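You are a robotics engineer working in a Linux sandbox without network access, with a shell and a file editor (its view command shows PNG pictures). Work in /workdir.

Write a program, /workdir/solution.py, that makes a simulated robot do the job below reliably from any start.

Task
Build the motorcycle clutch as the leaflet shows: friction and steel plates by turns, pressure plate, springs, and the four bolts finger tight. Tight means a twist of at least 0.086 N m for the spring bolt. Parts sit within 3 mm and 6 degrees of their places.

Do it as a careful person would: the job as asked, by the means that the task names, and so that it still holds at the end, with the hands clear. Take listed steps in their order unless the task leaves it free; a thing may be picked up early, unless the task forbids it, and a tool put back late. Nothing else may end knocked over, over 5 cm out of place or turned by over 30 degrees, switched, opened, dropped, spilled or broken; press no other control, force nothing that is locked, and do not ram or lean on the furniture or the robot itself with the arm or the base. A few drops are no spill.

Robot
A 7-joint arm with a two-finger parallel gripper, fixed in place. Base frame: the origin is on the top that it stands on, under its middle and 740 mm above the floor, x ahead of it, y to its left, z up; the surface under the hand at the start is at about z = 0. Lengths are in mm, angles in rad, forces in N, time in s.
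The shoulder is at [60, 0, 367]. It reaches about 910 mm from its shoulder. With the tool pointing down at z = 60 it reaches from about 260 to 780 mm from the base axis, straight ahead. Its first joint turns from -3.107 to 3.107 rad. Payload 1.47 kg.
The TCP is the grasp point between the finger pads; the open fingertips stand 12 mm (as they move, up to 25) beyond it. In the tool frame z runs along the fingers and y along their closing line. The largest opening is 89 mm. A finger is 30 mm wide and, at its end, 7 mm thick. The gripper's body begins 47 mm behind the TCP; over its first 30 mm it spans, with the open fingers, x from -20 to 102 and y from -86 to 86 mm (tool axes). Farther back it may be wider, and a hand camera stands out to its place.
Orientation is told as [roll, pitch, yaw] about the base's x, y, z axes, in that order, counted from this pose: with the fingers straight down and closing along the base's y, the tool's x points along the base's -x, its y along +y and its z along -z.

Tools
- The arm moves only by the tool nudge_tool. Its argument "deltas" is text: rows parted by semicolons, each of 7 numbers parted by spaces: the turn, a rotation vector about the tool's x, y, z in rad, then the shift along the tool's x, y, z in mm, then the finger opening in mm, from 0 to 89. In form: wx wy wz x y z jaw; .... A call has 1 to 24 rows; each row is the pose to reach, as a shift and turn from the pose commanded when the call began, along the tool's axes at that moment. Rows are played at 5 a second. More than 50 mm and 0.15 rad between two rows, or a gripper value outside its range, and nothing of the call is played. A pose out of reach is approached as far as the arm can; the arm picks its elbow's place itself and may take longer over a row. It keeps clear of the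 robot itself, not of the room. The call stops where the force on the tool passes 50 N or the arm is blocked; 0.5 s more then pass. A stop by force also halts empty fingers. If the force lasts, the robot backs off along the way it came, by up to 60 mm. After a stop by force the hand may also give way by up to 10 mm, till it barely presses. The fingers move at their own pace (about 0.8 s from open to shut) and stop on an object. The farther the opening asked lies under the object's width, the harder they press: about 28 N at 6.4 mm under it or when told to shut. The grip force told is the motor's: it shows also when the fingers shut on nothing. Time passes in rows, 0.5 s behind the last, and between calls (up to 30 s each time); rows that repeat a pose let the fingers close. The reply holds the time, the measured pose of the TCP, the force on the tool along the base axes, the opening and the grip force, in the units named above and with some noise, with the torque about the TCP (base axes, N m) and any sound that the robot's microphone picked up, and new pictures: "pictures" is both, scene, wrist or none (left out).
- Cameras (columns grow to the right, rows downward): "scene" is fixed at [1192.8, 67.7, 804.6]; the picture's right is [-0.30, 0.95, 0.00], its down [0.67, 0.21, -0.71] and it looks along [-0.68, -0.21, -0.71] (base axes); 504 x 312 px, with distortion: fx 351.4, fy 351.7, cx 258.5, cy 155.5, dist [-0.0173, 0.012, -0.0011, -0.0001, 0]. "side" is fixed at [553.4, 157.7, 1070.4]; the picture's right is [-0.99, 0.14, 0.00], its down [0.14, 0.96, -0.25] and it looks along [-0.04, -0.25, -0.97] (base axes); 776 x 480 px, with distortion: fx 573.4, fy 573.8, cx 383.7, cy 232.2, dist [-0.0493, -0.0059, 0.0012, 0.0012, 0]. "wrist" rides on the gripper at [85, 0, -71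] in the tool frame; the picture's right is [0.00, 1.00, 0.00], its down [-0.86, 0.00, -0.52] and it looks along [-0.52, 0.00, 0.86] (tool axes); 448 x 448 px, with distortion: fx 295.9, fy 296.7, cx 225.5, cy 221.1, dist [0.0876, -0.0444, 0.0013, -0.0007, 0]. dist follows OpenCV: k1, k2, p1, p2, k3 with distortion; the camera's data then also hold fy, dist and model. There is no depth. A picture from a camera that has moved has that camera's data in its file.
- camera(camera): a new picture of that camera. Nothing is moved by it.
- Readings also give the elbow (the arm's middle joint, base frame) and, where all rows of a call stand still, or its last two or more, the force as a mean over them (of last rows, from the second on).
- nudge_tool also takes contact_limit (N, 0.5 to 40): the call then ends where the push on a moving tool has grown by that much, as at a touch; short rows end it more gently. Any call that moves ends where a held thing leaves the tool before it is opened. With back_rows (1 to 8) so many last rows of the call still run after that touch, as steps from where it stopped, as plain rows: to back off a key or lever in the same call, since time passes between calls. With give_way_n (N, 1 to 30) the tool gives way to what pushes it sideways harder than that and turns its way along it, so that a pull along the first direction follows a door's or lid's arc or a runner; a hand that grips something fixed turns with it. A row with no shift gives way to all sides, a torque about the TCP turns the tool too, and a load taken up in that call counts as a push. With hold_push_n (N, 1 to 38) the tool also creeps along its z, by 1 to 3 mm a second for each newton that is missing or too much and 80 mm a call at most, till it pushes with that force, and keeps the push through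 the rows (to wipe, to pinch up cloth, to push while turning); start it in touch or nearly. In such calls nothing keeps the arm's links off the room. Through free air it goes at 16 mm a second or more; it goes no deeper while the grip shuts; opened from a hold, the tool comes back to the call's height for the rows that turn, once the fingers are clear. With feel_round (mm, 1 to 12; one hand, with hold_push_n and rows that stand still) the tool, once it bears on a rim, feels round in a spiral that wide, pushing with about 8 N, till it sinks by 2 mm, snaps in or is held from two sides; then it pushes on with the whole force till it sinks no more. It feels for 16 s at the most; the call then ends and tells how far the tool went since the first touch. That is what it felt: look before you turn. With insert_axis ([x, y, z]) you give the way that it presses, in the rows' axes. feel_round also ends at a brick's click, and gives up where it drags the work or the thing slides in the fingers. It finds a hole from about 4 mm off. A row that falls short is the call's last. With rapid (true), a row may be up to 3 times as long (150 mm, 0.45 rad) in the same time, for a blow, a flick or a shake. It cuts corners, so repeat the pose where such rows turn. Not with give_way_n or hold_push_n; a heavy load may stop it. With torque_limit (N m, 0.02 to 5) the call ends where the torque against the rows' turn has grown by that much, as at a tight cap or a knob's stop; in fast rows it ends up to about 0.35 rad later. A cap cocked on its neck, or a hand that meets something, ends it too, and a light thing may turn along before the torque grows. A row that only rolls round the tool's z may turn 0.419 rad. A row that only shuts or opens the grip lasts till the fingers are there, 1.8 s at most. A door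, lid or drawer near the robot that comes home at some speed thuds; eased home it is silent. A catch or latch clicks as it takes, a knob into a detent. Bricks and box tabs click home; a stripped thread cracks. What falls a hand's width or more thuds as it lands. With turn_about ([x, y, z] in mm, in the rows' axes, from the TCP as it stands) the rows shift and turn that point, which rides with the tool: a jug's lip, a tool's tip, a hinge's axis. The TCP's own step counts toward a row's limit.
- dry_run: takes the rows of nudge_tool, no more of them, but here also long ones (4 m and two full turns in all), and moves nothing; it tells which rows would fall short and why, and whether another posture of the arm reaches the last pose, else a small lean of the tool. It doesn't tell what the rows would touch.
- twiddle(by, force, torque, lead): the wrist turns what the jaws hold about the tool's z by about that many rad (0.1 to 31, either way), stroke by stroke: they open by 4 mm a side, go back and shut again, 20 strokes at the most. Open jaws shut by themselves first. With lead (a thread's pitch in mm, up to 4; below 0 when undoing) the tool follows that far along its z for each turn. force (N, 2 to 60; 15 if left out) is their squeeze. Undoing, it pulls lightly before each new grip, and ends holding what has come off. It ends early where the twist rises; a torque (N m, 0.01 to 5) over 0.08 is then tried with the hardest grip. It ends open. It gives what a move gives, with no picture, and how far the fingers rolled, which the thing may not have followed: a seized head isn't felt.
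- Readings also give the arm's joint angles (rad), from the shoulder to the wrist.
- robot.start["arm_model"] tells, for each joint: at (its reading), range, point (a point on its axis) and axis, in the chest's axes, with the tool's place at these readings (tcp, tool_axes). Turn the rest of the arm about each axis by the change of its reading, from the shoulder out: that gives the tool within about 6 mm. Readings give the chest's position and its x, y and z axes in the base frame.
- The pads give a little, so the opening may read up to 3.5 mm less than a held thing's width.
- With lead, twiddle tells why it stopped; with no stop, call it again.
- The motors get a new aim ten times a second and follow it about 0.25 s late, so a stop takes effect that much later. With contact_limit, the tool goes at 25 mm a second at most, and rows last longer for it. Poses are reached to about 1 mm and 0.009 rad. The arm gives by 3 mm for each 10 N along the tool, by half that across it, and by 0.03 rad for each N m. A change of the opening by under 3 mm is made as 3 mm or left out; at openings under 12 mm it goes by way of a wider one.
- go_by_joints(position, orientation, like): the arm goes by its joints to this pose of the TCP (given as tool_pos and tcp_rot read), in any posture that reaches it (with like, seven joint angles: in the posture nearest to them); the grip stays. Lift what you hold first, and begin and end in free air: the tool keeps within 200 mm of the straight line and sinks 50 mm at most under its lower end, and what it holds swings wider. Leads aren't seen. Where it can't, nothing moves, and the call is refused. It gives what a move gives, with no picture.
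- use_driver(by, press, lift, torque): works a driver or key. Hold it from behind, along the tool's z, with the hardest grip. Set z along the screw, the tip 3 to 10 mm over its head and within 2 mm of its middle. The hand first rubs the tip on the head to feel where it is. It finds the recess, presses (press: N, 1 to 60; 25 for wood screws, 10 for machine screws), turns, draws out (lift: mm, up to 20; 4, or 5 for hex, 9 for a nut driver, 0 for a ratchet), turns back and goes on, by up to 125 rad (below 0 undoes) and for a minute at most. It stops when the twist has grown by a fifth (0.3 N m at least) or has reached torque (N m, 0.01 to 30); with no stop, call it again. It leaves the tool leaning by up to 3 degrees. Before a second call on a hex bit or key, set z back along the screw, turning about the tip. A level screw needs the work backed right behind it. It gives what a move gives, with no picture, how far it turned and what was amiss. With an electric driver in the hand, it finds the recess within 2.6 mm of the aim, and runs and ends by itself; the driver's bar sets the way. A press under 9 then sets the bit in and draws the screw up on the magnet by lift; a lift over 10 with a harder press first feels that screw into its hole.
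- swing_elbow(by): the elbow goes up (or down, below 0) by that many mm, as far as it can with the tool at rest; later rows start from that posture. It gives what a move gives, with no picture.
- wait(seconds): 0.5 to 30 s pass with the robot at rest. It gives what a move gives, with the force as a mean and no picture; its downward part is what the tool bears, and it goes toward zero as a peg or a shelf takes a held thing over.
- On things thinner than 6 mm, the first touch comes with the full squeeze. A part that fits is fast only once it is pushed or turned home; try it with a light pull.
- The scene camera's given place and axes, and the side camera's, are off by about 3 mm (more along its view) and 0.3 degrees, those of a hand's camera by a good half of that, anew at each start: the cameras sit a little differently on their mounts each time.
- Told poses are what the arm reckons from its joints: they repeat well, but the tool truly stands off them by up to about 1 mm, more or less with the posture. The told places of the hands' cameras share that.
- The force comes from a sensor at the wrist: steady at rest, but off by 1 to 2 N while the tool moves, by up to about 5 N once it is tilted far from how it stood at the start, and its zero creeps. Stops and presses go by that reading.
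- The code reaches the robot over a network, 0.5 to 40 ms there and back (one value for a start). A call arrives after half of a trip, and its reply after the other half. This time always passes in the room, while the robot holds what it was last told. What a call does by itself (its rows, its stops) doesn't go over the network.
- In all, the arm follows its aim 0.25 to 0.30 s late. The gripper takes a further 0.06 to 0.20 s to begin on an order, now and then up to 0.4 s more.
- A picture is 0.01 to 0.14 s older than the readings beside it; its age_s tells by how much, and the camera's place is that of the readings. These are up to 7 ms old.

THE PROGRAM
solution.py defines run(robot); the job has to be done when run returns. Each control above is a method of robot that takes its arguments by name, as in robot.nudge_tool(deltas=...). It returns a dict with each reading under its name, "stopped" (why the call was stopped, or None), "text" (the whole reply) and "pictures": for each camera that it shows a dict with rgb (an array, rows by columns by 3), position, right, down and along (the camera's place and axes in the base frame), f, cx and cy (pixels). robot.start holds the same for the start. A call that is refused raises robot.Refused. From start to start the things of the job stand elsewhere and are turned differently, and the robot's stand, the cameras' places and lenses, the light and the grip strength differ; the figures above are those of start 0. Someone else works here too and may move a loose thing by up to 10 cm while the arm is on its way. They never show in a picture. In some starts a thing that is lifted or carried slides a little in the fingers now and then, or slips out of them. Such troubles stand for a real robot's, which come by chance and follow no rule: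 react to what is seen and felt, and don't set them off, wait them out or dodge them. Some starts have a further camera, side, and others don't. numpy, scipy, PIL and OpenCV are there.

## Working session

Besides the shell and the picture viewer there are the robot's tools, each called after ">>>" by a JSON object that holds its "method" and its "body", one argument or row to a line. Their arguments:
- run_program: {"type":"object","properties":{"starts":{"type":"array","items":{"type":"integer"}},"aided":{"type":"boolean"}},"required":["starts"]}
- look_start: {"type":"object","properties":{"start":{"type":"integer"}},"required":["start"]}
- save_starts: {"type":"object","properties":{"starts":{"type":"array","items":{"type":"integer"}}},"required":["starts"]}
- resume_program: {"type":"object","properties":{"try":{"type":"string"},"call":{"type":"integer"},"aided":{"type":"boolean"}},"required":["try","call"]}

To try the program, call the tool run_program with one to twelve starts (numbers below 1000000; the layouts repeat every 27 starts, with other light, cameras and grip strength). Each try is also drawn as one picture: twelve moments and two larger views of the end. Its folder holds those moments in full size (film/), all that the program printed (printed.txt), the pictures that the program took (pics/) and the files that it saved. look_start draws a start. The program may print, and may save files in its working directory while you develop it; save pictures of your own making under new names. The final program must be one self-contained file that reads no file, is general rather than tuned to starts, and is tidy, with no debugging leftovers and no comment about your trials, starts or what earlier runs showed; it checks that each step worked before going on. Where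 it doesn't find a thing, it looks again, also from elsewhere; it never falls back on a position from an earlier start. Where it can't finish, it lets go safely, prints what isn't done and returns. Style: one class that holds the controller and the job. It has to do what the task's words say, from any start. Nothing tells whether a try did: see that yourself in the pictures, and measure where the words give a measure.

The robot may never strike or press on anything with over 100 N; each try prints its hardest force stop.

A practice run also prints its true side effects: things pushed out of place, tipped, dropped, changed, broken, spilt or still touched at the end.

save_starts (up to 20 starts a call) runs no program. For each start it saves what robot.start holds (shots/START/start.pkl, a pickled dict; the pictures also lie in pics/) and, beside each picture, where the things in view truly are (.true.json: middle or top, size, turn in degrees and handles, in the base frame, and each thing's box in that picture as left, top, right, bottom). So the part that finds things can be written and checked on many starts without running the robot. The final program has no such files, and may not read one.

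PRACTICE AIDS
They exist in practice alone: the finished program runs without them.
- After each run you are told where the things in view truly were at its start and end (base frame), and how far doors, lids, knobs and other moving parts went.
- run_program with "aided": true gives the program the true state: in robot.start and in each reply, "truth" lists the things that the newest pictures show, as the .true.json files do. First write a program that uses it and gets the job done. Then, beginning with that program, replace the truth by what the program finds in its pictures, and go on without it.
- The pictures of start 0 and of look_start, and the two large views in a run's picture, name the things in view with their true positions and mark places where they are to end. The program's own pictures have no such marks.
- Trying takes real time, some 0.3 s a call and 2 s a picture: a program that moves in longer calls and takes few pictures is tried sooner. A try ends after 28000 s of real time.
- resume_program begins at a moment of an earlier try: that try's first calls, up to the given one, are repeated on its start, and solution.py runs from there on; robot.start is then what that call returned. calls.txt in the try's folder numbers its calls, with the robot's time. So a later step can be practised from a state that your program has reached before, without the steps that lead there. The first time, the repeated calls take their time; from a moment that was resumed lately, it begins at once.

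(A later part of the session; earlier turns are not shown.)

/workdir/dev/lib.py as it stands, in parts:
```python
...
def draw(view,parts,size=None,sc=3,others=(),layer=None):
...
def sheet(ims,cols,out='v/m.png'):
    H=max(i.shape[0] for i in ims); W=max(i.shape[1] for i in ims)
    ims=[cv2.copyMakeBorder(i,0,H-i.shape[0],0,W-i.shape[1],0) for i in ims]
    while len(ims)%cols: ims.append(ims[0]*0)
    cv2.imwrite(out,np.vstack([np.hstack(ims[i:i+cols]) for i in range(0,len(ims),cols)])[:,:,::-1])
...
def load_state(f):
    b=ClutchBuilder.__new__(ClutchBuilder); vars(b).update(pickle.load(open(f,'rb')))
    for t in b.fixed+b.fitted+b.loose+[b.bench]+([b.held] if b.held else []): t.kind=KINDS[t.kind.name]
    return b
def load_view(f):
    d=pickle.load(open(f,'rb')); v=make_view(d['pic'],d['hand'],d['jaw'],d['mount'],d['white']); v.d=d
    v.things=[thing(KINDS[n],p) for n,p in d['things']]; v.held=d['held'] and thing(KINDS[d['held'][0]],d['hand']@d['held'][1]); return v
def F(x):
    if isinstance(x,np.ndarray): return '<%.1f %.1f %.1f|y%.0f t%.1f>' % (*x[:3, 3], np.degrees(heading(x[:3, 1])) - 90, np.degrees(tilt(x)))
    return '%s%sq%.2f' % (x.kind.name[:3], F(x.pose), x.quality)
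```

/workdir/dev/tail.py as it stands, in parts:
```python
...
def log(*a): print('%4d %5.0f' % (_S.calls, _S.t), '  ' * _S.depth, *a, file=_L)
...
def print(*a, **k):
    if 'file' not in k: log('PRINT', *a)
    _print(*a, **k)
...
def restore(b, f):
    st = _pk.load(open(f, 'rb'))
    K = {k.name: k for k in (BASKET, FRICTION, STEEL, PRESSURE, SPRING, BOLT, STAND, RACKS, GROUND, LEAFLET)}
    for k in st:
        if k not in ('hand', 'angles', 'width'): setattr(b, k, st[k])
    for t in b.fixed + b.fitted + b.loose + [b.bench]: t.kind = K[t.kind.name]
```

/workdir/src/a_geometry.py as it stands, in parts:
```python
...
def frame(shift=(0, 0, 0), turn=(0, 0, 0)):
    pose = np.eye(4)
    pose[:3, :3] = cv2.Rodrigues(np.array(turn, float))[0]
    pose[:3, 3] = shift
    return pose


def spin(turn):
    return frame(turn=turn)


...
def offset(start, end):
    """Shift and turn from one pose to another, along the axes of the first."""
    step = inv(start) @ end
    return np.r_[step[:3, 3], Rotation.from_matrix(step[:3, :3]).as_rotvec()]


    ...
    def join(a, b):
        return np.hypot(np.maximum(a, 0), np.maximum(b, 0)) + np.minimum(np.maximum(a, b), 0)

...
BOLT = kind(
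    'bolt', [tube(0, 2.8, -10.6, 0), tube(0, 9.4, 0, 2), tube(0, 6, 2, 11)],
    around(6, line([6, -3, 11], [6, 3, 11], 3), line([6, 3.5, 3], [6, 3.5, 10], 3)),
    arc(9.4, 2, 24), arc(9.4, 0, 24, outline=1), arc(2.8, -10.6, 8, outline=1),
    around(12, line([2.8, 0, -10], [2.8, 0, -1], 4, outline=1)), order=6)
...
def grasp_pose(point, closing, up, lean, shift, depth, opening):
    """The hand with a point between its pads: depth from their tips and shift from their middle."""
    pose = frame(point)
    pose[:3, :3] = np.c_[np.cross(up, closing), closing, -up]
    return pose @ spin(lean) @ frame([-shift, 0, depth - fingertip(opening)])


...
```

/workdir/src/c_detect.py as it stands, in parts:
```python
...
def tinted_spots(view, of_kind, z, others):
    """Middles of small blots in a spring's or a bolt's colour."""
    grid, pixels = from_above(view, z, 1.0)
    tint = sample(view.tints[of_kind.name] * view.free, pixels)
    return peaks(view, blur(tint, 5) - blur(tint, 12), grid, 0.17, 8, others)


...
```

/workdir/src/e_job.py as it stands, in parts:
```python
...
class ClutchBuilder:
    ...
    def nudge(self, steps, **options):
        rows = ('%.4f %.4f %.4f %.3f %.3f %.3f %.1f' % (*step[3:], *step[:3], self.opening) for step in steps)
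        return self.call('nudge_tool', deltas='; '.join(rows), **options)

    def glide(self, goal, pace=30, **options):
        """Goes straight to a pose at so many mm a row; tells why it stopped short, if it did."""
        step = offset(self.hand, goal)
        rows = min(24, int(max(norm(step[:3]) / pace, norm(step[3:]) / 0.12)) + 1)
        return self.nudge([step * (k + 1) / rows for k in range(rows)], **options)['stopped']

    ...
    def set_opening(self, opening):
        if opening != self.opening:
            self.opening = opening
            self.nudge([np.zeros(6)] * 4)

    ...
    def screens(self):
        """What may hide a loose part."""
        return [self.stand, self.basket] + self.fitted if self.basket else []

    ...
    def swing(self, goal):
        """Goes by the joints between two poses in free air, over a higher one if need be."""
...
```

>>> {"method": "resume_program", "body": {
  "try": "020_start2",
  "call": 487,
  "aided": true
}}

```text
start 2: the program ran to its end; ended at 808 s after 17 calls; force stops 0; side effects: none; picture: runs/022_start2/film.png
truly, at the start (base frame, mm): friction plate middle [709.0, -204.0, 18.0], turned 135.0 degrees; steel plate middle [447.0, 67.0, 17.0], turned 137.0 degrees; friction plate middle [595.0, -317.0, 18.0], turned 135.0 degrees; steel plate middle [329.0, -44.0, 17.0], turned 133.0 degrees; friction plate middle [818.0, -313.0, 18.0], turned 135.0 degrees; steel plate middle [337.0, 168.0, 17.0], turned 135.0 degrees; friction plate middle [705.0, -426.0, 18.0], turned 135.0 degrees; pressure plate middle [233.0, 64.0, 18.0], turned 139.0 degrees; clutch spring middle [581.0, -149.0, 11.0], turned -159.0 degrees; clutch spring middle [607.0, -99.0, 17.0], turned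 121.0 degrees; clutch spring middle [566.0, -111.0, 11.0], turned -35.0 degrees; clutch spring middle [512.0, -4.0, 17.0], turned -103.0 degrees; spring bolt middle [697.0, -74.0, 11.0], turned 16.0 degrees; spring bolt middle [651.0, -21.0, 11.0], turned 89.0 degrees; spring bolt middle [581.0, -42.0, 17.0], turned -2.0 degrees; spring bolt middle [589.0, 47.0, 11.0], turned -61.0 degrees
truly, at the end (base frame, mm): friction plate middle [479.0, -171.0, 51.0], turned 45.0 degrees; friction plate middle [479.0, -172.0, 65.0], turned 46.0 degrees; steel plate middle [479.0, -172.0, 63.0], turned 46.0 degrees; friction plate middle [479.0, -172.0, 55.0], turned 45.0 degrees; friction plate middle [479.0, -172.0, 60.0], turned 45.0 degrees; pressure plate middle [479.0, -172.0, 78.0], turned 45.0 degrees; clutch spring middle [478.0, -199.0, 86.0], turned -173.0 degrees; clutch spring middle [452.0, -173.0, 86.0], turned 136.0 degrees; clutch spring middle [505.0, -172.0, 87.0], turned -50.0 degrees; clutch spring middle [479.0, -145.0, 87.0], turned -86.0 degrees; spring bolt middle [697.0, -74.0, 11.0], turned 16.0 degrees; spring bolt middle [651.0, -21.0, 11.0], turned 89.0 degrees; spring bolt middle [452.0, -172.0, 97.0], turned 158.0 degrees; spring bolt middle [589.0, 47.0, 11.0], turned -61.0 degrees; leaflet middle [293.0, -397.0, 133.0], turned 151.0 degrees
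fitted 12 real 115
```

```bash
cd /workdir; dev/lg 022 330
```

```text
   4   656  goal <450.6 -171.8 131.1|y-204 t0.0>
   5   659  <450.7 -172.0 130.8|y-204 t0.2>
   6   659  [([452.0, -172.0, 103.0], 1.0, [92.0, 114.0])]
   7   695  * twiddle  [450.4, -172.6, 129.9] F [0.4, -0.3, -0.1] w 18.9 {'fingers rolled': 9.006, 'strokes': 5}
   7   695  0.19, -0.14] | torque: [0.04, 0.06, 0.0] | gripper_width: 18.9 | grip_force: 0.1 | joint angles: [0.339, 0.318, -0.724, 2.396, 0.426, 0.541, 2.388] | elbow: [193.0, 10.1, 633.1] | chest position: [-0.1, -0.0, 366.9] | chest axes: [[1.0, 0.0, 0.0], [0.0, 1.0, 0.0], [0.0, 0.0, 1.0]] | fingers rolled: 9.006 | strokes: 5
   8   695  [([452.0, -172.0, 102.0], -148.0, [91.0, 113.0])]
   9   696  <450.6 -171.8 129.6|y1 t0.0> <450.5 -171.7 129.9|y1 t0.2>
  10   733  * twiddle  [451.4, -172.3, 128.6] F [0.3, -0.4, -0.2] w 18.9 {'fingers rolled': 9.006, 'strokes': 4}
  10   733  27, -0.22] | torque: [0.05, 0.05, -0.01] | gripper_width: 18.9 | grip_force: 0.1 | joint angles: [0.218, 0.297, -0.607, 2.393, 0.346, 0.532, 2.028] | elbow: [190.1, -1.9, 635.2] | chest position: [-0.1, -0.0, 366.9] | chest axes: [[1.0, 0.0, 0.0], [0.0, 1.0, 0.0], [0.0, 0.0, 1.0]] | fingers rolled: 9.006 | strokes: 4
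  11   733  [([452.0, -172.0, 100.0], 56.0, [89.0, 111.0])]
  12   734  <450.6 -171.8 128.2|y25 t0.0> <451.4 -172.4 128.6|y25 t0.3>
  13   771  * twiddle  [451.4, -172.0, 128.2] F [0.2, -0.3, -0.6] w 18.9 {'fingers rolled': 9.006, 'strokes': 4}
  13   771  35, -0.34] | torque: [0.04, 0.04, -0.01] | gripper_width: 18.9 | grip_force: 0.0 | joint angles: [0.206, 0.293, -0.595, 2.395, 0.347, 0.527, 1.614] | elbow: [190.1, -3.1, 634.7] | chest position: [-0.1, -0.0, 366.9] | chest axes: [[1.0, 0.0, 0.0], [0.0, 1.0, 0.0], [0.0, 0.0, 1.0]] | fingers rolled: 9.006 | strokes: 4
  14   771  [([452.0, -172.0, 99.0], -101.0, [88.0, 110.0])]
  15   772  <450.6 -171.8 126.8|y49 t0.0> <450.5 -171.8 127.2|y49 t0.2>
  16   808  * twiddle it turns too hard, or the strokes slip, at about 0.10 N m [451.1, -172.4, 126.2] F [0.5, -0.3, -0.4] w 19.1 {'fingers rolled': 7.156, 'strokes': 5}
  16   808  ce: 0.0 | joint angles: [0.389, 0.347, -0.764, 2.391, 0.454, 0.541, 2.618] | elbow: [199.1, 17.9, 630.2] | chest position: [-0.1, -0.0, 366.9] | chest axes: [[1.0, 0.0, 0.0], [0.0, 1.0, 0.0], [0.0, 0.0, 1.0]] | fingers rolled: 7.156 | strokes: 5 | stopped: it turns too hard, or the strokes slip, at about 0.10 N m [-0
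  17   808  [([452.0, -172.0, 97.0], 158.0, [86.0, 108.0])]
```

```bash
cd /workdir; tail -1 runs/022_start2/calls.txt; grep twiddle runs/022_start2/c.txt | cut -c1-200; grep "stop" runs/022_start2/log.txt | cut -c300-600;  cat > dev/hook.py <<'E'
restore(b,'/workdir/runs/020_start2/state188.pkl')
b.opening=19
def tr():
    r=b.robot.camera(camera='wrist'); T=r.get('truth'); T=T['things'] if isinstance(T,dict) else T
    return [ (t['centre'],t['yaw']) for t in T if t['name']=='spring bolt' and t['centre'][2]>80]
r=b.nudge([np.zeros(6)]*4); log(r['torque'],r['tcp_rot'],tr())
b.glide(b.hand@spin(Z*-1.0)); 
b.opening=0; r=b.nudge([np.zeros(6)]*5); log(r['torque'],r['tcp_rot'],r['gripper_width'],r['grip_force'],tr())
for k in range(16):
    r=b.nudge([np.r_[0,0,0,0,0,0.06]]*3); log(r['torque'],r['tcp_rot'][2],r['gripper_width'],r['grip_force'],tr() if k%3==2 else '')
b.opening=20; r=b.nudge([np.zeros(6)]*5); log(r['torque'],tr())
E
dev/mk
```

```text
504 807.8 s camera
7 run <module> twiddle  {'by': 9, 'force': 15, 'torque': 0.12, 'lead': 1.0} -> [450.4, -172.6, 129.9] [0.003, -0.007, 0.025] F [0.4, -0.3, -0.1] w 18.9 None
10 run <module> twiddle  {'by': 9, 'force': 15, 'torque': 0.12, 'lead': 1.0} -> [451.4, -172.3, 128.6] [0.005, -0.002, 0.443] F [0.3, -0.4, -0.2] w 18.9 None
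13 run <module> twiddle  {'by': 9, 'force': 15, 'torque': 0.12, 'lead': 1.0} -> [451.4, -172.0, 128.2] [0.003, -0.009, 0.853] F [0.2, -0.3, -0.6] w 18.9 None
16 run <module> twiddle  {'by': 9, 'force': 15, 'torque': 0.12, 'lead': 1.0} -> [451.1, -172.4, 126.2] [-0.011, 0.0, -0.216] F [0.5, -0.3, -0.4] w 19.1 it turns too hard, or the strokes slip, at about
kes slip, at about 0.10 N m [-0.011, 0.0, -0.216]
```

>>> {"method": "resume_program", "body": {
  "try": "022_start2",
  "call": 504,
  "aided": true
}}

```text
start 2: the program ran to its end; ended at 836 s after 28 calls; force stops 0; side effects: none; picture: runs/023_start2/film.png
truly, at the start (base frame, mm): friction plate middle [709.0, -204.0, 18.0], turned 135.0 degrees; steel plate middle [447.0, 67.0, 17.0], turned 137.0 degrees; friction plate middle [595.0, -317.0, 18.0], turned 135.0 degrees; steel plate middle [329.0, -44.0, 17.0], turned 133.0 degrees; friction plate middle [818.0, -313.0, 18.0], turned 135.0 degrees; steel plate middle [337.0, 168.0, 17.0], turned 135.0 degrees; friction plate middle [705.0, -426.0, 18.0], turned 135.0 degrees; pressure plate middle [233.0, 64.0, 18.0], turned 139.0 degrees; clutch spring middle [581.0, -149.0, 11.0], turned -159.0 degrees; clutch spring middle [607.0, -99.0, 17.0], turned 121.0 degrees; clutch spring middle [566.0, -111.0, 11.0], turned -35.0 degrees; clutch spring middle [512.0, -4.0, 17.0], turned -103.0 degrees; spring bolt middle [697.0, -74.0, 11.0], turned 16.0 degrees; spring bolt middle [651.0, -21.0, 11.0], turned 89.0 degrees; spring bolt middle [581.0, -42.0, 17.0], turned -2.0 degrees; spring bolt middle [589.0, 47.0, 11.0], turned -61.0 degrees
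truly, at the end (base frame, mm): friction plate middle [479.0, -171.0, 51.0], turned 45.0 degrees; friction plate middle [479.0, -172.0, 65.0], turned 46.0 degrees; steel plate middle [479.0, -172.0, 63.0], turned 46.0 degrees; friction plate middle [479.0, -172.0, 55.0], turned 45.0 degrees; friction plate middle [479.0, -172.0, 60.0], turned 45.0 degrees; pressure plate middle [479.0, -172.0, 78.0], turned 45.0 degrees; clutch spring middle [478.0, -199.0, 86.0], turned -173.0 degrees; clutch spring middle [452.0, -173.0, 86.0], turned 135.0 degrees; clutch spring middle [505.0, -172.0, 87.0], turned -50.0 degrees; clutch spring middle [479.0, -145.0, 86.0], turned -86.0 degrees; spring bolt middle [697.0, -74.0, 11.0], turned 16.0 degrees; spring bolt middle [651.0, -21.0, 11.0], turned 89.0 degrees; spring bolt middle [452.0, -172.0, 97.0], turned 128.0 degrees; spring bolt middle [589.0, 47.0, 11.0], turned -61.0 degrees; leaflet middle [293.0, -397.0, 133.0], turned 151.0 degrees
fitted 12 real 209
```

```bash
cd /workdir; dev/lg 023 330
```

```text
   2   809  [0.05, 0.08, -0.01] [-0.01, 0.0, -0.216] [([452.0, -172.0, 97.0], 158.0)]
   5   814  [0.04, 0.08, 0.02] [-0.007, 0.01, 0.789] 13.6 27.8 [([452.0, -172.0, 97.0], 158.0)]
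   6   815  [0.06, 0.06, 0.01] 0.729 13.6 28.1 
   7   817  [-0.01, 0.03, 0.04] 0.665 13.6 27.6 
   9   818  [0.04, 0.07, 0.05] 0.604 13.6 27.8 [([452.0, -172.0, 97.0], 147.0)]
  10   820  [0.01, 0.03, 0.03] 0.545 13.6 28.2 
  11   821  [-0.02, -0.02, 0.05] 0.487 13.6 28.0 
  13   822  [0.05, 0.01, 0.03] 0.426 13.6 28.1 [([452.0, -172.0, 97.0], 137.0)]
  14   823  [0.03, 0.06, 0.06] 0.37 13.6 27.4 
  15   824  [0.05, 0.05, 0.04] 0.309 13.6 27.8 
  17   826  [0.01, 0.09, 0.05] 0.248 13.6 27.9 [([452.0, -172.0, 97.0], 128.0)]
  18   827  [0.05, 0.05, 0.02] 0.187 13.6 28.1 
  19   828  [0.02, 0.04, 0.0] 0.126 13.6 28.3 
  21   829  [0.04, 0.04, 0.03] 0.064 13.6 28.1 [([452.0, -172.0, 97.0], 128.0)]
  22   830  [0.01, 0.09, 0.02] 0.008 13.6 28.1 
  23   831  [0.01, 0.09, 0.02] -0.051 13.6 27.7 
  25   832  [0.01, 0.02, -0.03] -0.117 13.1 27.9 [([452.0, -172.0, 97.0], 128.0)]
  26   834  [0.01, 0.06, -0.04] -0.171 13.1 28.3 
  28   836  [0.04, 0.07, -0.01] [([452.0, -172.0, 97.0], 128.0)]
```

```bash
cd /workdir; cat > dev/hook.py <<'E'
restore(b,'/workdir/runs/020_start2/state188.pkl')
b.opening=20
def tr(full=False):
    r=b.robot.camera(camera='wrist'); T=r.get('truth')
    if full: log(T if not isinstance(T,dict) else {k:v for k,v in T.items() if k!='things'})
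    T=T['things'] if isinstance(T,dict) else T
    return [ t if full else (t['centre'],t['yaw']) for t in T if t['name']=='spring bolt' and t['centre'][2]>80]
log(tr(True)[-1])
home=frame([450.6,-171.8,125.2])@spin(Z*1.0)@np.diag([-1,1,-1,1.])
for name,z,lim in [('hex',125.2,0.08),('hex',125.2,0.10),('hex',125.2,0.12),('hex',125.2,0.15),('flange',121.5,0.1),('flange',121.5,0.13),('flange',121.5,0.16),('flange',121.5,0.2)]:
    home[2,3]=z
    b.set_opening(26); b.glide(home,3); b.glide(home,3)
    b.opening=0; r=b.nudge([np.zeros(6)]*5); t0=r['torque'][2]
    r=b.nudge([np.r_[0,0,0,0,0,0.1*k] for k in range(1,13)],torque_limit=lim)
    log(name,lim,t0,r['torque'],r['tcp_rot'][2],r['gripper_width'],r['stopped'],tr())
E
dev/mk
```

```text
(no output)
```

>>> {"method": "resume_program", "body": {
  "try": "022_start2",
  "call": 504,
  "aided": true
}}

```text
start 2: the program ran to its end; ended at 871 s after 49 calls; force stops 0; side effects: cl bolt2 is still touched; picture: runs/024_start2/film.png
truly, at the start (base frame, mm): friction plate middle [709.0, -204.0, 18.0], turned 135.0 degrees; steel plate middle [447.0, 67.0, 17.0], turned 137.0 degrees; friction plate middle [595.0, -317.0, 18.0], turned 135.0 degrees; steel plate middle [329.0, -44.0, 17.0], turned 133.0 degrees; friction plate middle [818.0, -313.0, 18.0], turned 135.0 degrees; steel plate middle [337.0, 168.0, 17.0], turned 135.0 degrees; friction plate middle [705.0, -426.0, 18.0], turned 135.0 degrees; pressure plate middle [233.0, 64.0, 18.0], turned 139.0 degrees; clutch spring middle [581.0, -149.0, 11.0], turned -159.0 degrees; clutch spring middle [607.0, -99.0, 17.0], turned 121.0 degrees; clutch spring middle [566.0, -111.0, 11.0], turned -35.0 degrees; clutch spring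 middle [512.0, -4.0, 17.0], turned -103.0 degrees; spring bolt middle [697.0, -74.0, 11.0], turned 16.0 degrees; spring bolt middle [651.0, -21.0, 11.0], turned 89.0 degrees; spring bolt middle [581.0, -42.0, 17.0], turned -2.0 degrees; spring bolt middle [589.0, 47.0, 11.0], turned -61.0 degrees
truly, at the end (base frame, mm): friction plate middle [479.0, -171.0, 51.0], turned 45.0 degrees; friction plate middle [479.0, -172.0, 65.0], turned 46.0 degrees; steel plate middle [479.0, -172.0, 62.0], turned 46.0 degrees; friction plate middle [479.0, -172.0, 55.0], turned 45.0 degrees; friction plate middle [479.0, -172.0, 60.0], turned 45.0 degrees; pressure plate middle [479.0, -172.0, 78.0], turned 45.0 degrees; clutch spring middle [478.0, -199.0, 86.0], turned -173.0 degrees; clutch spring middle [452.0, -173.0, 86.0], turned 135.0 degrees; clutch spring middle [505.0, -172.0, 86.0], turned -50.0 degrees; clutch spring middle [479.0, -145.0, 86.0], turned -86.0 degrees; spring bolt middle [697.0, -74.0, 11.0], turned 16.0 degrees; spring bolt middle [651.0, -21.0, 11.0], turned 89.0 degrees; spring bolt middle [452.0, -172.0, 97.0], turned 83.0 degrees; spring bolt middle [589.0, 47.0, 11.0], turned -61.0 degrees; leaflet middle [293.0, -397.0, 133.0], turned 151.0 degrees
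fitted 12 real 152
```

```bash
cd /workdir; dev/lg 024 330 | tail -n +2
```

```text
   1     0  {'name': 'spring bolt', 'centre': [452.0, -172.0, 97.0], 'size': [19.0, 19.0, 22.0], 'yaw': 158.0, 'tilt': 0, 'foot_top_z': [86.0, 108.0]}
   6   817  * nudge_tool stopped in row 4: the torque grew by the amount asked; the c [451.0, -172.5, 124.6] F [0.1, -0.4, -0.2] w 12.9 
   7   817  hex 0.08 0.05 [0.04, 0.03, 0.05] 0.672 12.9 stopped in row 4: the torque grew by the amount asked; the commanded pose is now the measured one [([452.0, -172.0, 97.0], 137.0)]
  12   824  * nudge_tool stopped in row 4: the torque grew by the amount asked; the c [450.7, -172.6, 126.3] F [0.9, -1.5, 0.1] w 12.0 
  13   824  hex 0.1 -0.05 [0.02, 0.04, -0.09] 0.784 12.0 stopped in row 4: the torque grew by the amount asked; the commanded pose is now the measured one [([452.0, -172.0, 97.0], 135.0)]
  18   830  * nudge_tool stopped in row 5: the torque grew by the amount asked; the c [451.4, -172.1, 125.3] F [0.1, -0.5, -0.2] w 12.0 
  19   830  hex 0.12 -0.04 [0.04, 0.05, -0.08] 0.71 12.0 stopped in row 5: the torque grew by the amount asked; the commanded pose is now the measured one [([452.0, -172.0, 97.0], 130.0)]
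  24   838  * nudge_tool stopped in row 6: the torque grew by the amount asked; the c [451.2, -172.1, 125.9] F [0.5, -1.1, -0.5] w 12.0 
  25   838  hex 0.15 -0.03 [0.01, 0.01, -0.05] 0.609 12.0 stopped in row 6: the torque grew by the amount asked; the commanded pose is now the measured one [([452.0, -172.0, 97.0], 124.0)]
  30   845  * nudge_tool stopped in row 6: the torque grew by the amount asked; the c [452.4, -171.5, 124.1] F [0.7, -1.1, -0.2] w 12.0 
  31   845  flange 0.1 -0.03 [0.03, 0.09, -0.09] 0.579 12.0 stopped in row 6: the torque grew by the amount asked; the commanded pose is now the measured one [([452.0, -172.0, 97.0], 123.0)]
  36   852  * nudge_tool stopped in row 7: the torque grew by the amount asked; the c [451.2, -172.0, 123.9] F [0.3, -1.0, -0.1] w 12.0 
  37   852  flange 0.13 -0.03 [0.09, 0.04, -0.07] 0.527 12.0 stopped in row 7: the torque grew by the amount asked; the commanded pose is now the measured one [([452.0, -172.0, 97.0], 120.0)]
  42   860  * nudge_tool stopped in row 8: the torque grew by the amount asked; the c [452.0, -172.2, 123.9] F [0.3, -0.5, 0.2] w 12.0 
  43   860  flange 0.16 -0.02 [0.02, 0.05, -0.08] 0.396 12.0 stopped in row 8: the torque grew by the amount asked; the commanded pose is now the measured one [([452.0, -172.0, 97.0], 112.0)]
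  49   871  flange 0.2 0.0 [-0.05, 0.07, 0.15] -0.197 12.4 None [([452.0, -172.0, 97.0], 83.0)]
```

```bash
cd /workdir; cat > dev/t15.py <<'E'
exec(open('/workdir/dev/lib.py').read())
b=load_state('runs/020_start2/state242.pkl')
print([F(p) for p in b.loose])
vs=[load_view('runs/020_start2/v%03d.pkl'%k) for k in (49,50,51,52)]
sheet([draw(v,[p for p in b.loose],sc=1.3) for v in vs],4)
for v in vs: print(v.d['by'],tinted_spots(v,BOLT,11,b.screens()))
E
python3 dev/t15.py
```

```text
['bol<698.9 -75.2 7.3|y-164 t2.9>q0.32', 'bol<475.9 -97.4 8.6|y22 t44.1>q0.34', 'bol<649.9 -21.3 11.0|y-27 t3.7>q0.35', 'bol<588.4 45.3 12.8|y-62 t0.9>q0.34', 'bol<551.2 -173.6 1.1|y14 t35.6>q0.38']
look_at [[710.06 -63.34  11.  ]
 [662.06  -6.34  11.  ]
 [647.06 -24.34  11.  ]
 [691.06 -72.34  11.  ]]
look_at [[ 557.36 -171.86   11.  ]
 [ 478.36 -249.86   11.  ]]
look_at [[696.39 -73.38  11.  ]
 [648.39 -18.38  11.  ]
 [579.39  53.62  11.  ]
 [500.39 164.62  11.  ]]
look_at [[ 585.57   46.85   11.  ]
 [ 650.57  -22.15   11.  ]
 [ 699.57  -80.15   11.  ]
 [ 557.57 -171.15   11.  ]
 [ 713.57  -40.15   11.  ]
 [ 627.57   44.85   11.  ]]
```

View /workdir/v/m.png

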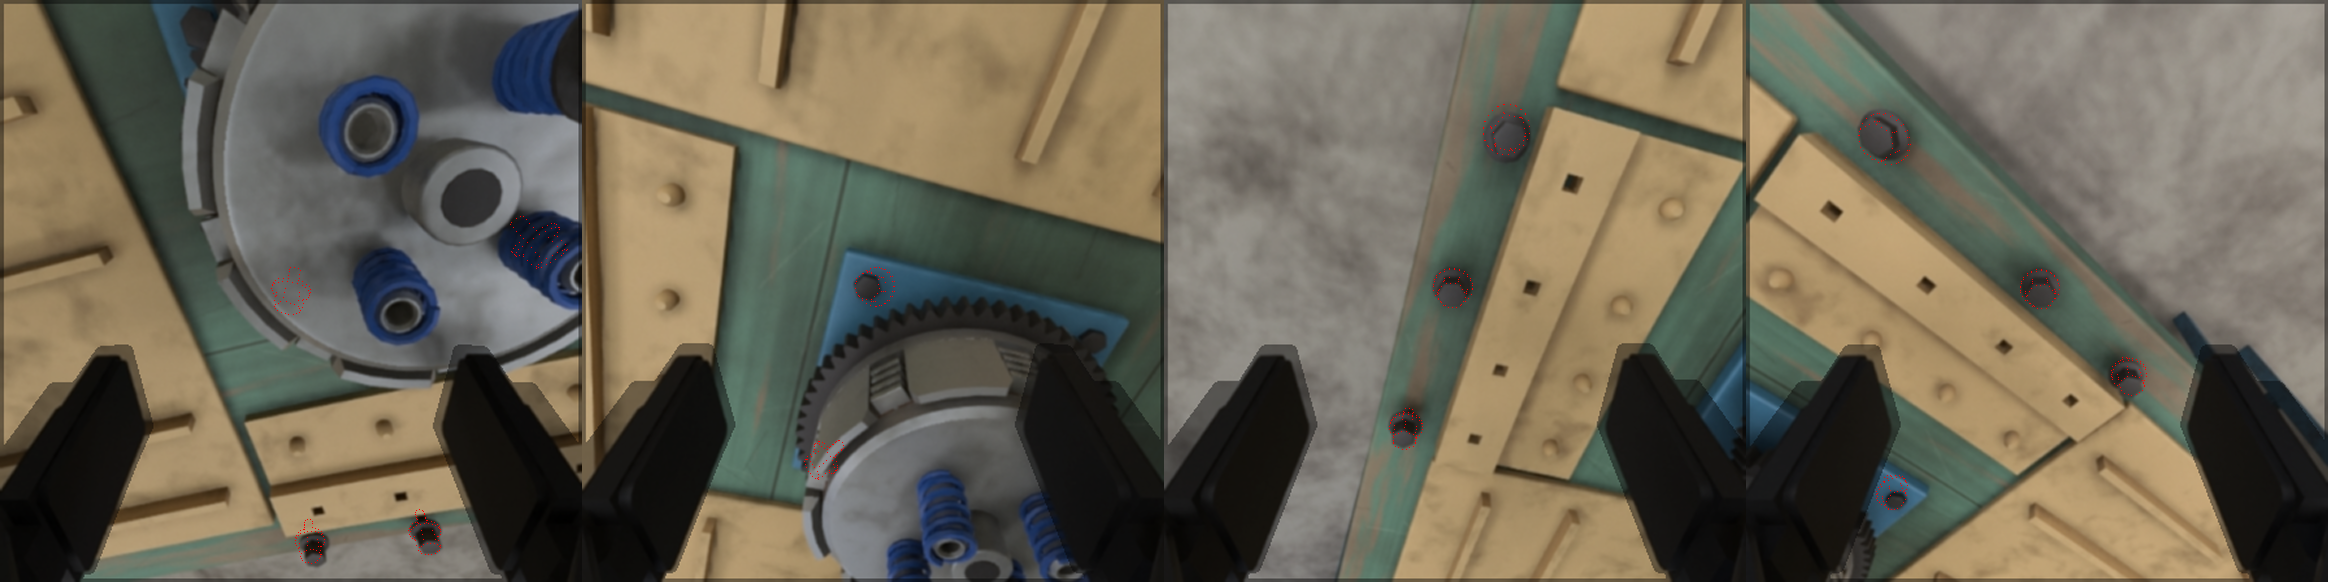

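```bash
cd /workdir; cat > dev/hook.py <<'E'
rng=np.random.default_rng(0)
b.opening=20
for spot in ([480,-170,200],[650,100,200]):
  base=grasp_pose(np.array(spot,float),-Y,Z,0*Z,0,0,20); b.swing(base)
  for gain in (1,0.7,0.5,0.35):
    out=[]
    for t in range(8):
        goal=frame(np.r_[rng.normal(size=2)*1.0,-10*(t%2)])@base
        b.glide(goal,5); es=[]
        for k in range(7):
            e=offset(b.hand@frame(25*Z),goal@frame(25*Z)); es.append(norm(e[:2]))
            if norm(e[:2])<0.3 and abs(e[2])<0.7: break
            b.nudge([offset(b.hand,goal)*gain])
        out.append(' '.join('%.1f'%x for x in es))
    log(gain,' | '.join(out))
E
dev/mk
```

```text
(no output)
```

>>> {"method": "resume_program", "body": {
  "try": "020_start2",
  "call": 3
}}

```text
start 2: the program ran to its end; ended at 289 s after 347 calls; force stops 0; side effects: none; picture: runs/025_start2/film.png
truly, at the start (base frame, mm): friction plate middle [709.0, -204.0, 18.0], turned 135.0 degrees; steel plate middle [447.0, 67.0, 17.0], turned 137.0 degrees; friction plate middle [595.0, -317.0, 18.0], turned 135.0 degrees; steel plate middle [329.0, -44.0, 17.0], turned 133.0 degrees; friction plate middle [818.0, -313.0, 18.0], turned 135.0 degrees; steel plate middle [337.0, 168.0, 17.0], turned 135.0 degrees; friction plate middle [705.0, -426.0, 18.0], turned 135.0 degrees; pressure plate middle [233.0, 64.0, 18.0], turned 139.0 degrees; clutch spring middle [581.0, -149.0, 11.0], turned -159.0 degrees; clutch spring middle [607.0, -99.0, 17.0], turned 121.0 degrees; clutch spring middle [566.0, -111.0, 11.0], turned -35.0 degrees; clutch spring middle [512.0, -4.0, 17.0], turned -103.0 degrees; spring bolt middle [697.0, -74.0, 11.0], turned 16.0 degrees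; spring bolt middle [651.0, -21.0, 11.0], turned 89.0 degrees; spring bolt middle [581.0, -42.0, 17.0], turned -2.0 degrees; spring bolt middle [589.0, 47.0, 11.0], turned -61.0 degrees
truly, at the end (base frame, mm): friction plate middle [709.0, -204.0, 18.0], turned 135.0 degrees; steel plate middle [447.0, 67.0, 17.0], turned 137.0 degrees; friction plate middle [595.0, -317.0, 18.0], turned 135.0 degrees; steel plate middle [329.0, -44.0, 17.0], turned 133.0 degrees; friction plate middle [818.0, -313.0, 18.0], turned 135.0 degrees; steel plate middle [337.0, 168.0, 17.0], turned 135.0 degrees; friction plate middle [705.0, -426.0, 18.0], turned 135.0 degrees; pressure plate middle [233.0, 64.0, 18.0], turned 139.0 degrees; clutch spring middle [581.0, -149.0, 11.0], turned -159.0 degrees; clutch spring middle [607.0, -99.0, 17.0], turned 121.0 degrees; clutch spring middle [566.0, -111.0, 11.0], turned -35.0 degrees; clutch spring middle [512.0, -4.0, 17.0], turned -103.0 degrees; spring bolt middle [697.0, -74.0, 11.0], turned 16.0 degrees; spring bolt middle [651.0, -21.0, 11.0], turned 89.0 degrees; spring bolt middle [581.0, -42.0, 17.0], turned -2.0 degrees; spring bolt middle [589.0, 47.0, 11.0], turned -61.0 degrees
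fitted 0 real 134
```

```bash
cd /workdir; dev/lg 025 330
```

```text
  46    45  1 0.7 0.4 0.3 0.3 | 0.5 0.3 0.3 0.4 0.3 | 0.6 0.6 0.7 0.4 0.4 0.4 1.0 | 0.3 0.3 | 0.7 0.3 | 0.4 0.7 0.9 0.7 0.6 0.5 1.2 | 1.5 1.1 0.8 0.4 0.9 0.5 0.7 | 0.6 1.3 0.4 0.5 0.6 0.7 0.3
  86    77  0.7 0.3 | 0.8 0.3 | 0.4 0.3 0.5 0.9 1.1 0.3 | 0.4 0.6 0.8 0.3 0.2 | 0.8 0.4 0.7 0.6 0.9 0.5 0.4 | 0.6 0.8 1.0 0.2 | 0.6 0.9 0.4 0.4 0.5 0.5 0.4 | 1.0 0.7 0.6 1.1 0.7 0.1
 125   109  0.5 0.7 0.6 0.5 0.7 0.2 | 0.1 | 0.4 0.4 0.3 0.3 0.6 1.1 0.6 | 0.5 0.7 0.5 0.4 0.3 0.4 0.8 | 0.2 | 0.5 0.5 0.4 0.8 0.3 0.5 0.8 | 0.5 0.5 0.3 0.6 0.3 0.3 0.1 | 0.2
 149   129  0.35 0.8 0.4 0.6 0.4 0.3 0.3 0.8 | 0.4 0.1 | 0.2 | 0.4 0.2 | 1.0 0.2 | 0.4 0.2 | 0.3 | 0.8 0.6 0.4 0.8 0.7 0.3
 198   171  1 2.1 0.2 | 0.8 0.3 1.3 0.4 0.5 0.8 0.5 | 1.3 0.5 0.6 0.6 0.5 1.1 0.4 | 0.5 0.9 0.5 0.7 0.3 | 0.5 0.3 0.3 | 0.8 0.5 0.7 0.9 0.9 0.2 | 0.3 0.8 0.4 0.5 0.6 0.8 0.1 | 0.9 0.8 0.5 0.5 0.5 0.8 0.5
 255   216  0.7 0.3 0.5 0.5 0.4 0.4 1.1 0.6 | 0.4 0.3 | 0.8 0.5 0.6 0.7 0.9 0.9 0.4 | 0.7 0.6 1.1 0.5 0.8 0.5 0.3 | 0.5 0.9 0.9 0.3 0.4 1.1 0.7 | 0.8 0.5 0.5 0.8 1.2 0.7 0.8 | 0.4 0.6 1.1 0.5 0.6 0.5 0.5 | 0.6 0.8 1.1 0.6 0.8 0.8 0.5
 301   253  0.5 0.7 0.6 0.5 0.7 0.5 1.2 0.8 | 0.4 0.5 0.5 0.7 0.4 0.4 0.2 | 0.4 0.6 0.7 0.6 0.8 1.1 0.5 | 0.2 | 0.8 0.5 0.9 0.2 | 0.5 0.4 0.4 0.9 0.4 0.9 0.2 | 0.7 0.3 | 1.0 0.7 0.8 0.8 0.9 0.6 0.5
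 347   290  0.35 0.8 0.7 0.6 0.9 0.9 0.3 0.2 | 0.1 | 0.2 | 0.6 0.6 0.7 0.6 0.8 0.5 0.3 | 0.5 0.5 0.5 0.8 0.5 0.5 1.0 | 0.7 0.8 0.5 0.5 1.1 1.0 0.7 | 0.8 0.5 0.7 0.8 0.6 0.4 0.4 | 0.8 0.8 0.9 0.5 0.1
```

```bash
cd /workdir; cat > dev/hook.py <<'E'
restore(b,'/workdir/runs/020_start2/state188.pkl')
b.opening=20
def tr(r):
    T=r.get('truth'); T=T['things'] if isinstance(T,dict) else T
    return [ t['yaw'] for t in T if t['name']=='spring bolt' and t['centre'][2]>80]
home=frame([450.6,-171.8,125.2])@spin(Z*1.3)@np.diag([-1,1,-1,1.])
for stroke in range(3):
    b.set_opening(24); b.glide(home,3); b.glide(home,3)
    log('zero',[b.nudge([np.zeros(6)])['torque'][2] for k in range(5)])
    b.opening=0; r=b.nudge([np.zeros(6)]*5); out=[]
    for k in range(18):
        r=b.nudge([np.r_[0,0,0,0,0,0.06],np.r_[0,0,0,0,0,0.12]],pictures='wrist')
        out.append('%.2f/%.1f/%s'%(r['torque'][2],r['gripper_width'],tr(r)[0] if tr(r) else '?'))
    log(' '.join(out))
b.set_opening(24)
E
dev/mk
```

```text
(no output)
```

>>> {"method": "resume_program", "body": {
  "try": "022_start2",
  "call": 504,
  "aided": true
}}

```text
start 2: the program ran to its end; ended at 896 s after 82 calls; force stops 0; side effects: none; picture: runs/026_start2/film.png
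truly, at the start (base frame, mm): friction plate middle [709.0, -204.0, 18.0], turned 135.0 degrees; steel plate middle [447.0, 67.0, 17.0], turned 137.0 degrees; friction plate middle [595.0, -317.0, 18.0], turned 135.0 degrees; steel plate middle [329.0, -44.0, 17.0], turned 133.0 degrees; friction plate middle [818.0, -313.0, 18.0], turned 135.0 degrees; steel plate middle [337.0, 168.0, 17.0], turned 135.0 degrees; friction plate middle [705.0, -426.0, 18.0], turned 135.0 degrees; pressure plate middle [233.0, 64.0, 18.0], turned 139.0 degrees; clutch spring middle [581.0, -149.0, 11.0], turned -159.0 degrees; clutch spring middle [607.0, -99.0, 17.0], turned 121.0 degrees; clutch spring middle [566.0, -111.0, 11.0], turned -35.0 degrees; clutch spring middle [512.0, -4.0, 17.0], turned -103.0 degrees; spring bolt middle [697.0, -74.0, 11.0], turned 16.0 degrees; spring bolt middle [651.0, -21.0, 11.0], turned 89.0 degrees; spring bolt middle [581.0, -42.0, 17.0], turned -2.0 degrees; spring bolt middle [589.0, 47.0, 11.0], turned -61.0 degrees
truly, at the end (base frame, mm): friction plate middle [479.0, -171.0, 51.0], turned 45.0 degrees; friction plate middle [479.0, -172.0, 65.0], turned 45.0 degrees; steel plate middle [479.0, -172.0, 62.0], turned 46.0 degrees; friction plate middle [479.0, -172.0, 55.0], turned 45.0 degrees; steel plate middle [478.0, -172.0, 53.0], turned 45.0 degrees; friction plate middle [479.0, -172.0, 60.0], turned 45.0 degrees; pressure plate middle [479.0, -172.0, 78.0], turned 45.0 degrees; clutch spring middle [478.0, -199.0, 86.0], turned -174.0 degrees; clutch spring middle [452.0, -173.0, 86.0], turned 131.0 degrees; clutch spring middle [505.0, -172.0, 86.0], turned -50.0 degrees; clutch spring middle [479.0, -145.0, 86.0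], turned -87.0 degrees; spring bolt middle [697.0, -74.0, 11.0], turned 16.0 degrees; spring bolt middle [651.0, -21.0, 11.0], turned 89.0 degrees; spring bolt middle [452.0, -172.0, 97.0], turned 20.0 degrees; spring bolt middle [589.0, 47.0, 11.0], turned -61.0 degrees; leaflet middle [293.0, -397.0, 133.0], turned 151.0 degrees
fitted 12 real 299
```

```bash
cd /workdir; dev/lg 026 430
```

```text
   8   817  zero [-0.01, -0.01, -0.01, -0.01, -0.01]
  27   836  0.07/12.0/158.0 0.07/12.0/152.0 0.10/12.0/146.0 0.09/12.0/139.0 0.09/12.0/133.0 0.11/12.4/126.0 0.12/12.4/120.0 0.13/12.4/113.0 0.16/12.4/106.0 0.16/12.4/100.0 0.14/12.4/93.0 0.15/12.4/87.0 0.13/12.4/80.0 0.19/12.4/73.0 0.15/12.4/67.0 0.19/13.1/66.0 0.16/13.6/66.0 0.04/13.6/65.0
  35   846  zero [-0.01, -0.01, -0.01, -0.01, -0.01]
  54   865  0.07/13.6/65.0 0.02/13.6/65.0 0.01/13.6/65.0 -0.04/13.1/65.0 -0.09/12.4/65.0 0.10/12.0/65.0 0.16/12.4/61.0 0.16/12.4/55.0 0.15/12.9/50.0 0.14/13.1/49.0 0.14/13.6/48.0 0.08/13.6/48.0 0.05/13.6/48.0 0.03/13.6/48.0 -0.04/13.1/48.0 -0.08/12.9/48.0 0.06/12.0/48.0 0.21/12.4/45.0
  62   876  zero [-0.01, -0.01, -0.01, -0.01, -0.01]
  81   895  0.17/12.4/42.0 0.23/12.4/36.0 0.18/12.4/29.0 0.19/12.9/27.0 0.14/13.1/26.0 0.10/13.6/26.0 0.03/13.6/26.0 0.03/13.6/26.0 -0.01/13.1/26.0 -0.06/12.9/26.0 -0.05/12.4/26.0 0.14/12.4/26.0 0.18/12.9/22.0 0.17/13.1/21.0 0.13/13.6/21.0 0.08/13.6/20.0 0.04/13.6/20.0 -0.01/13.6/20.0
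```

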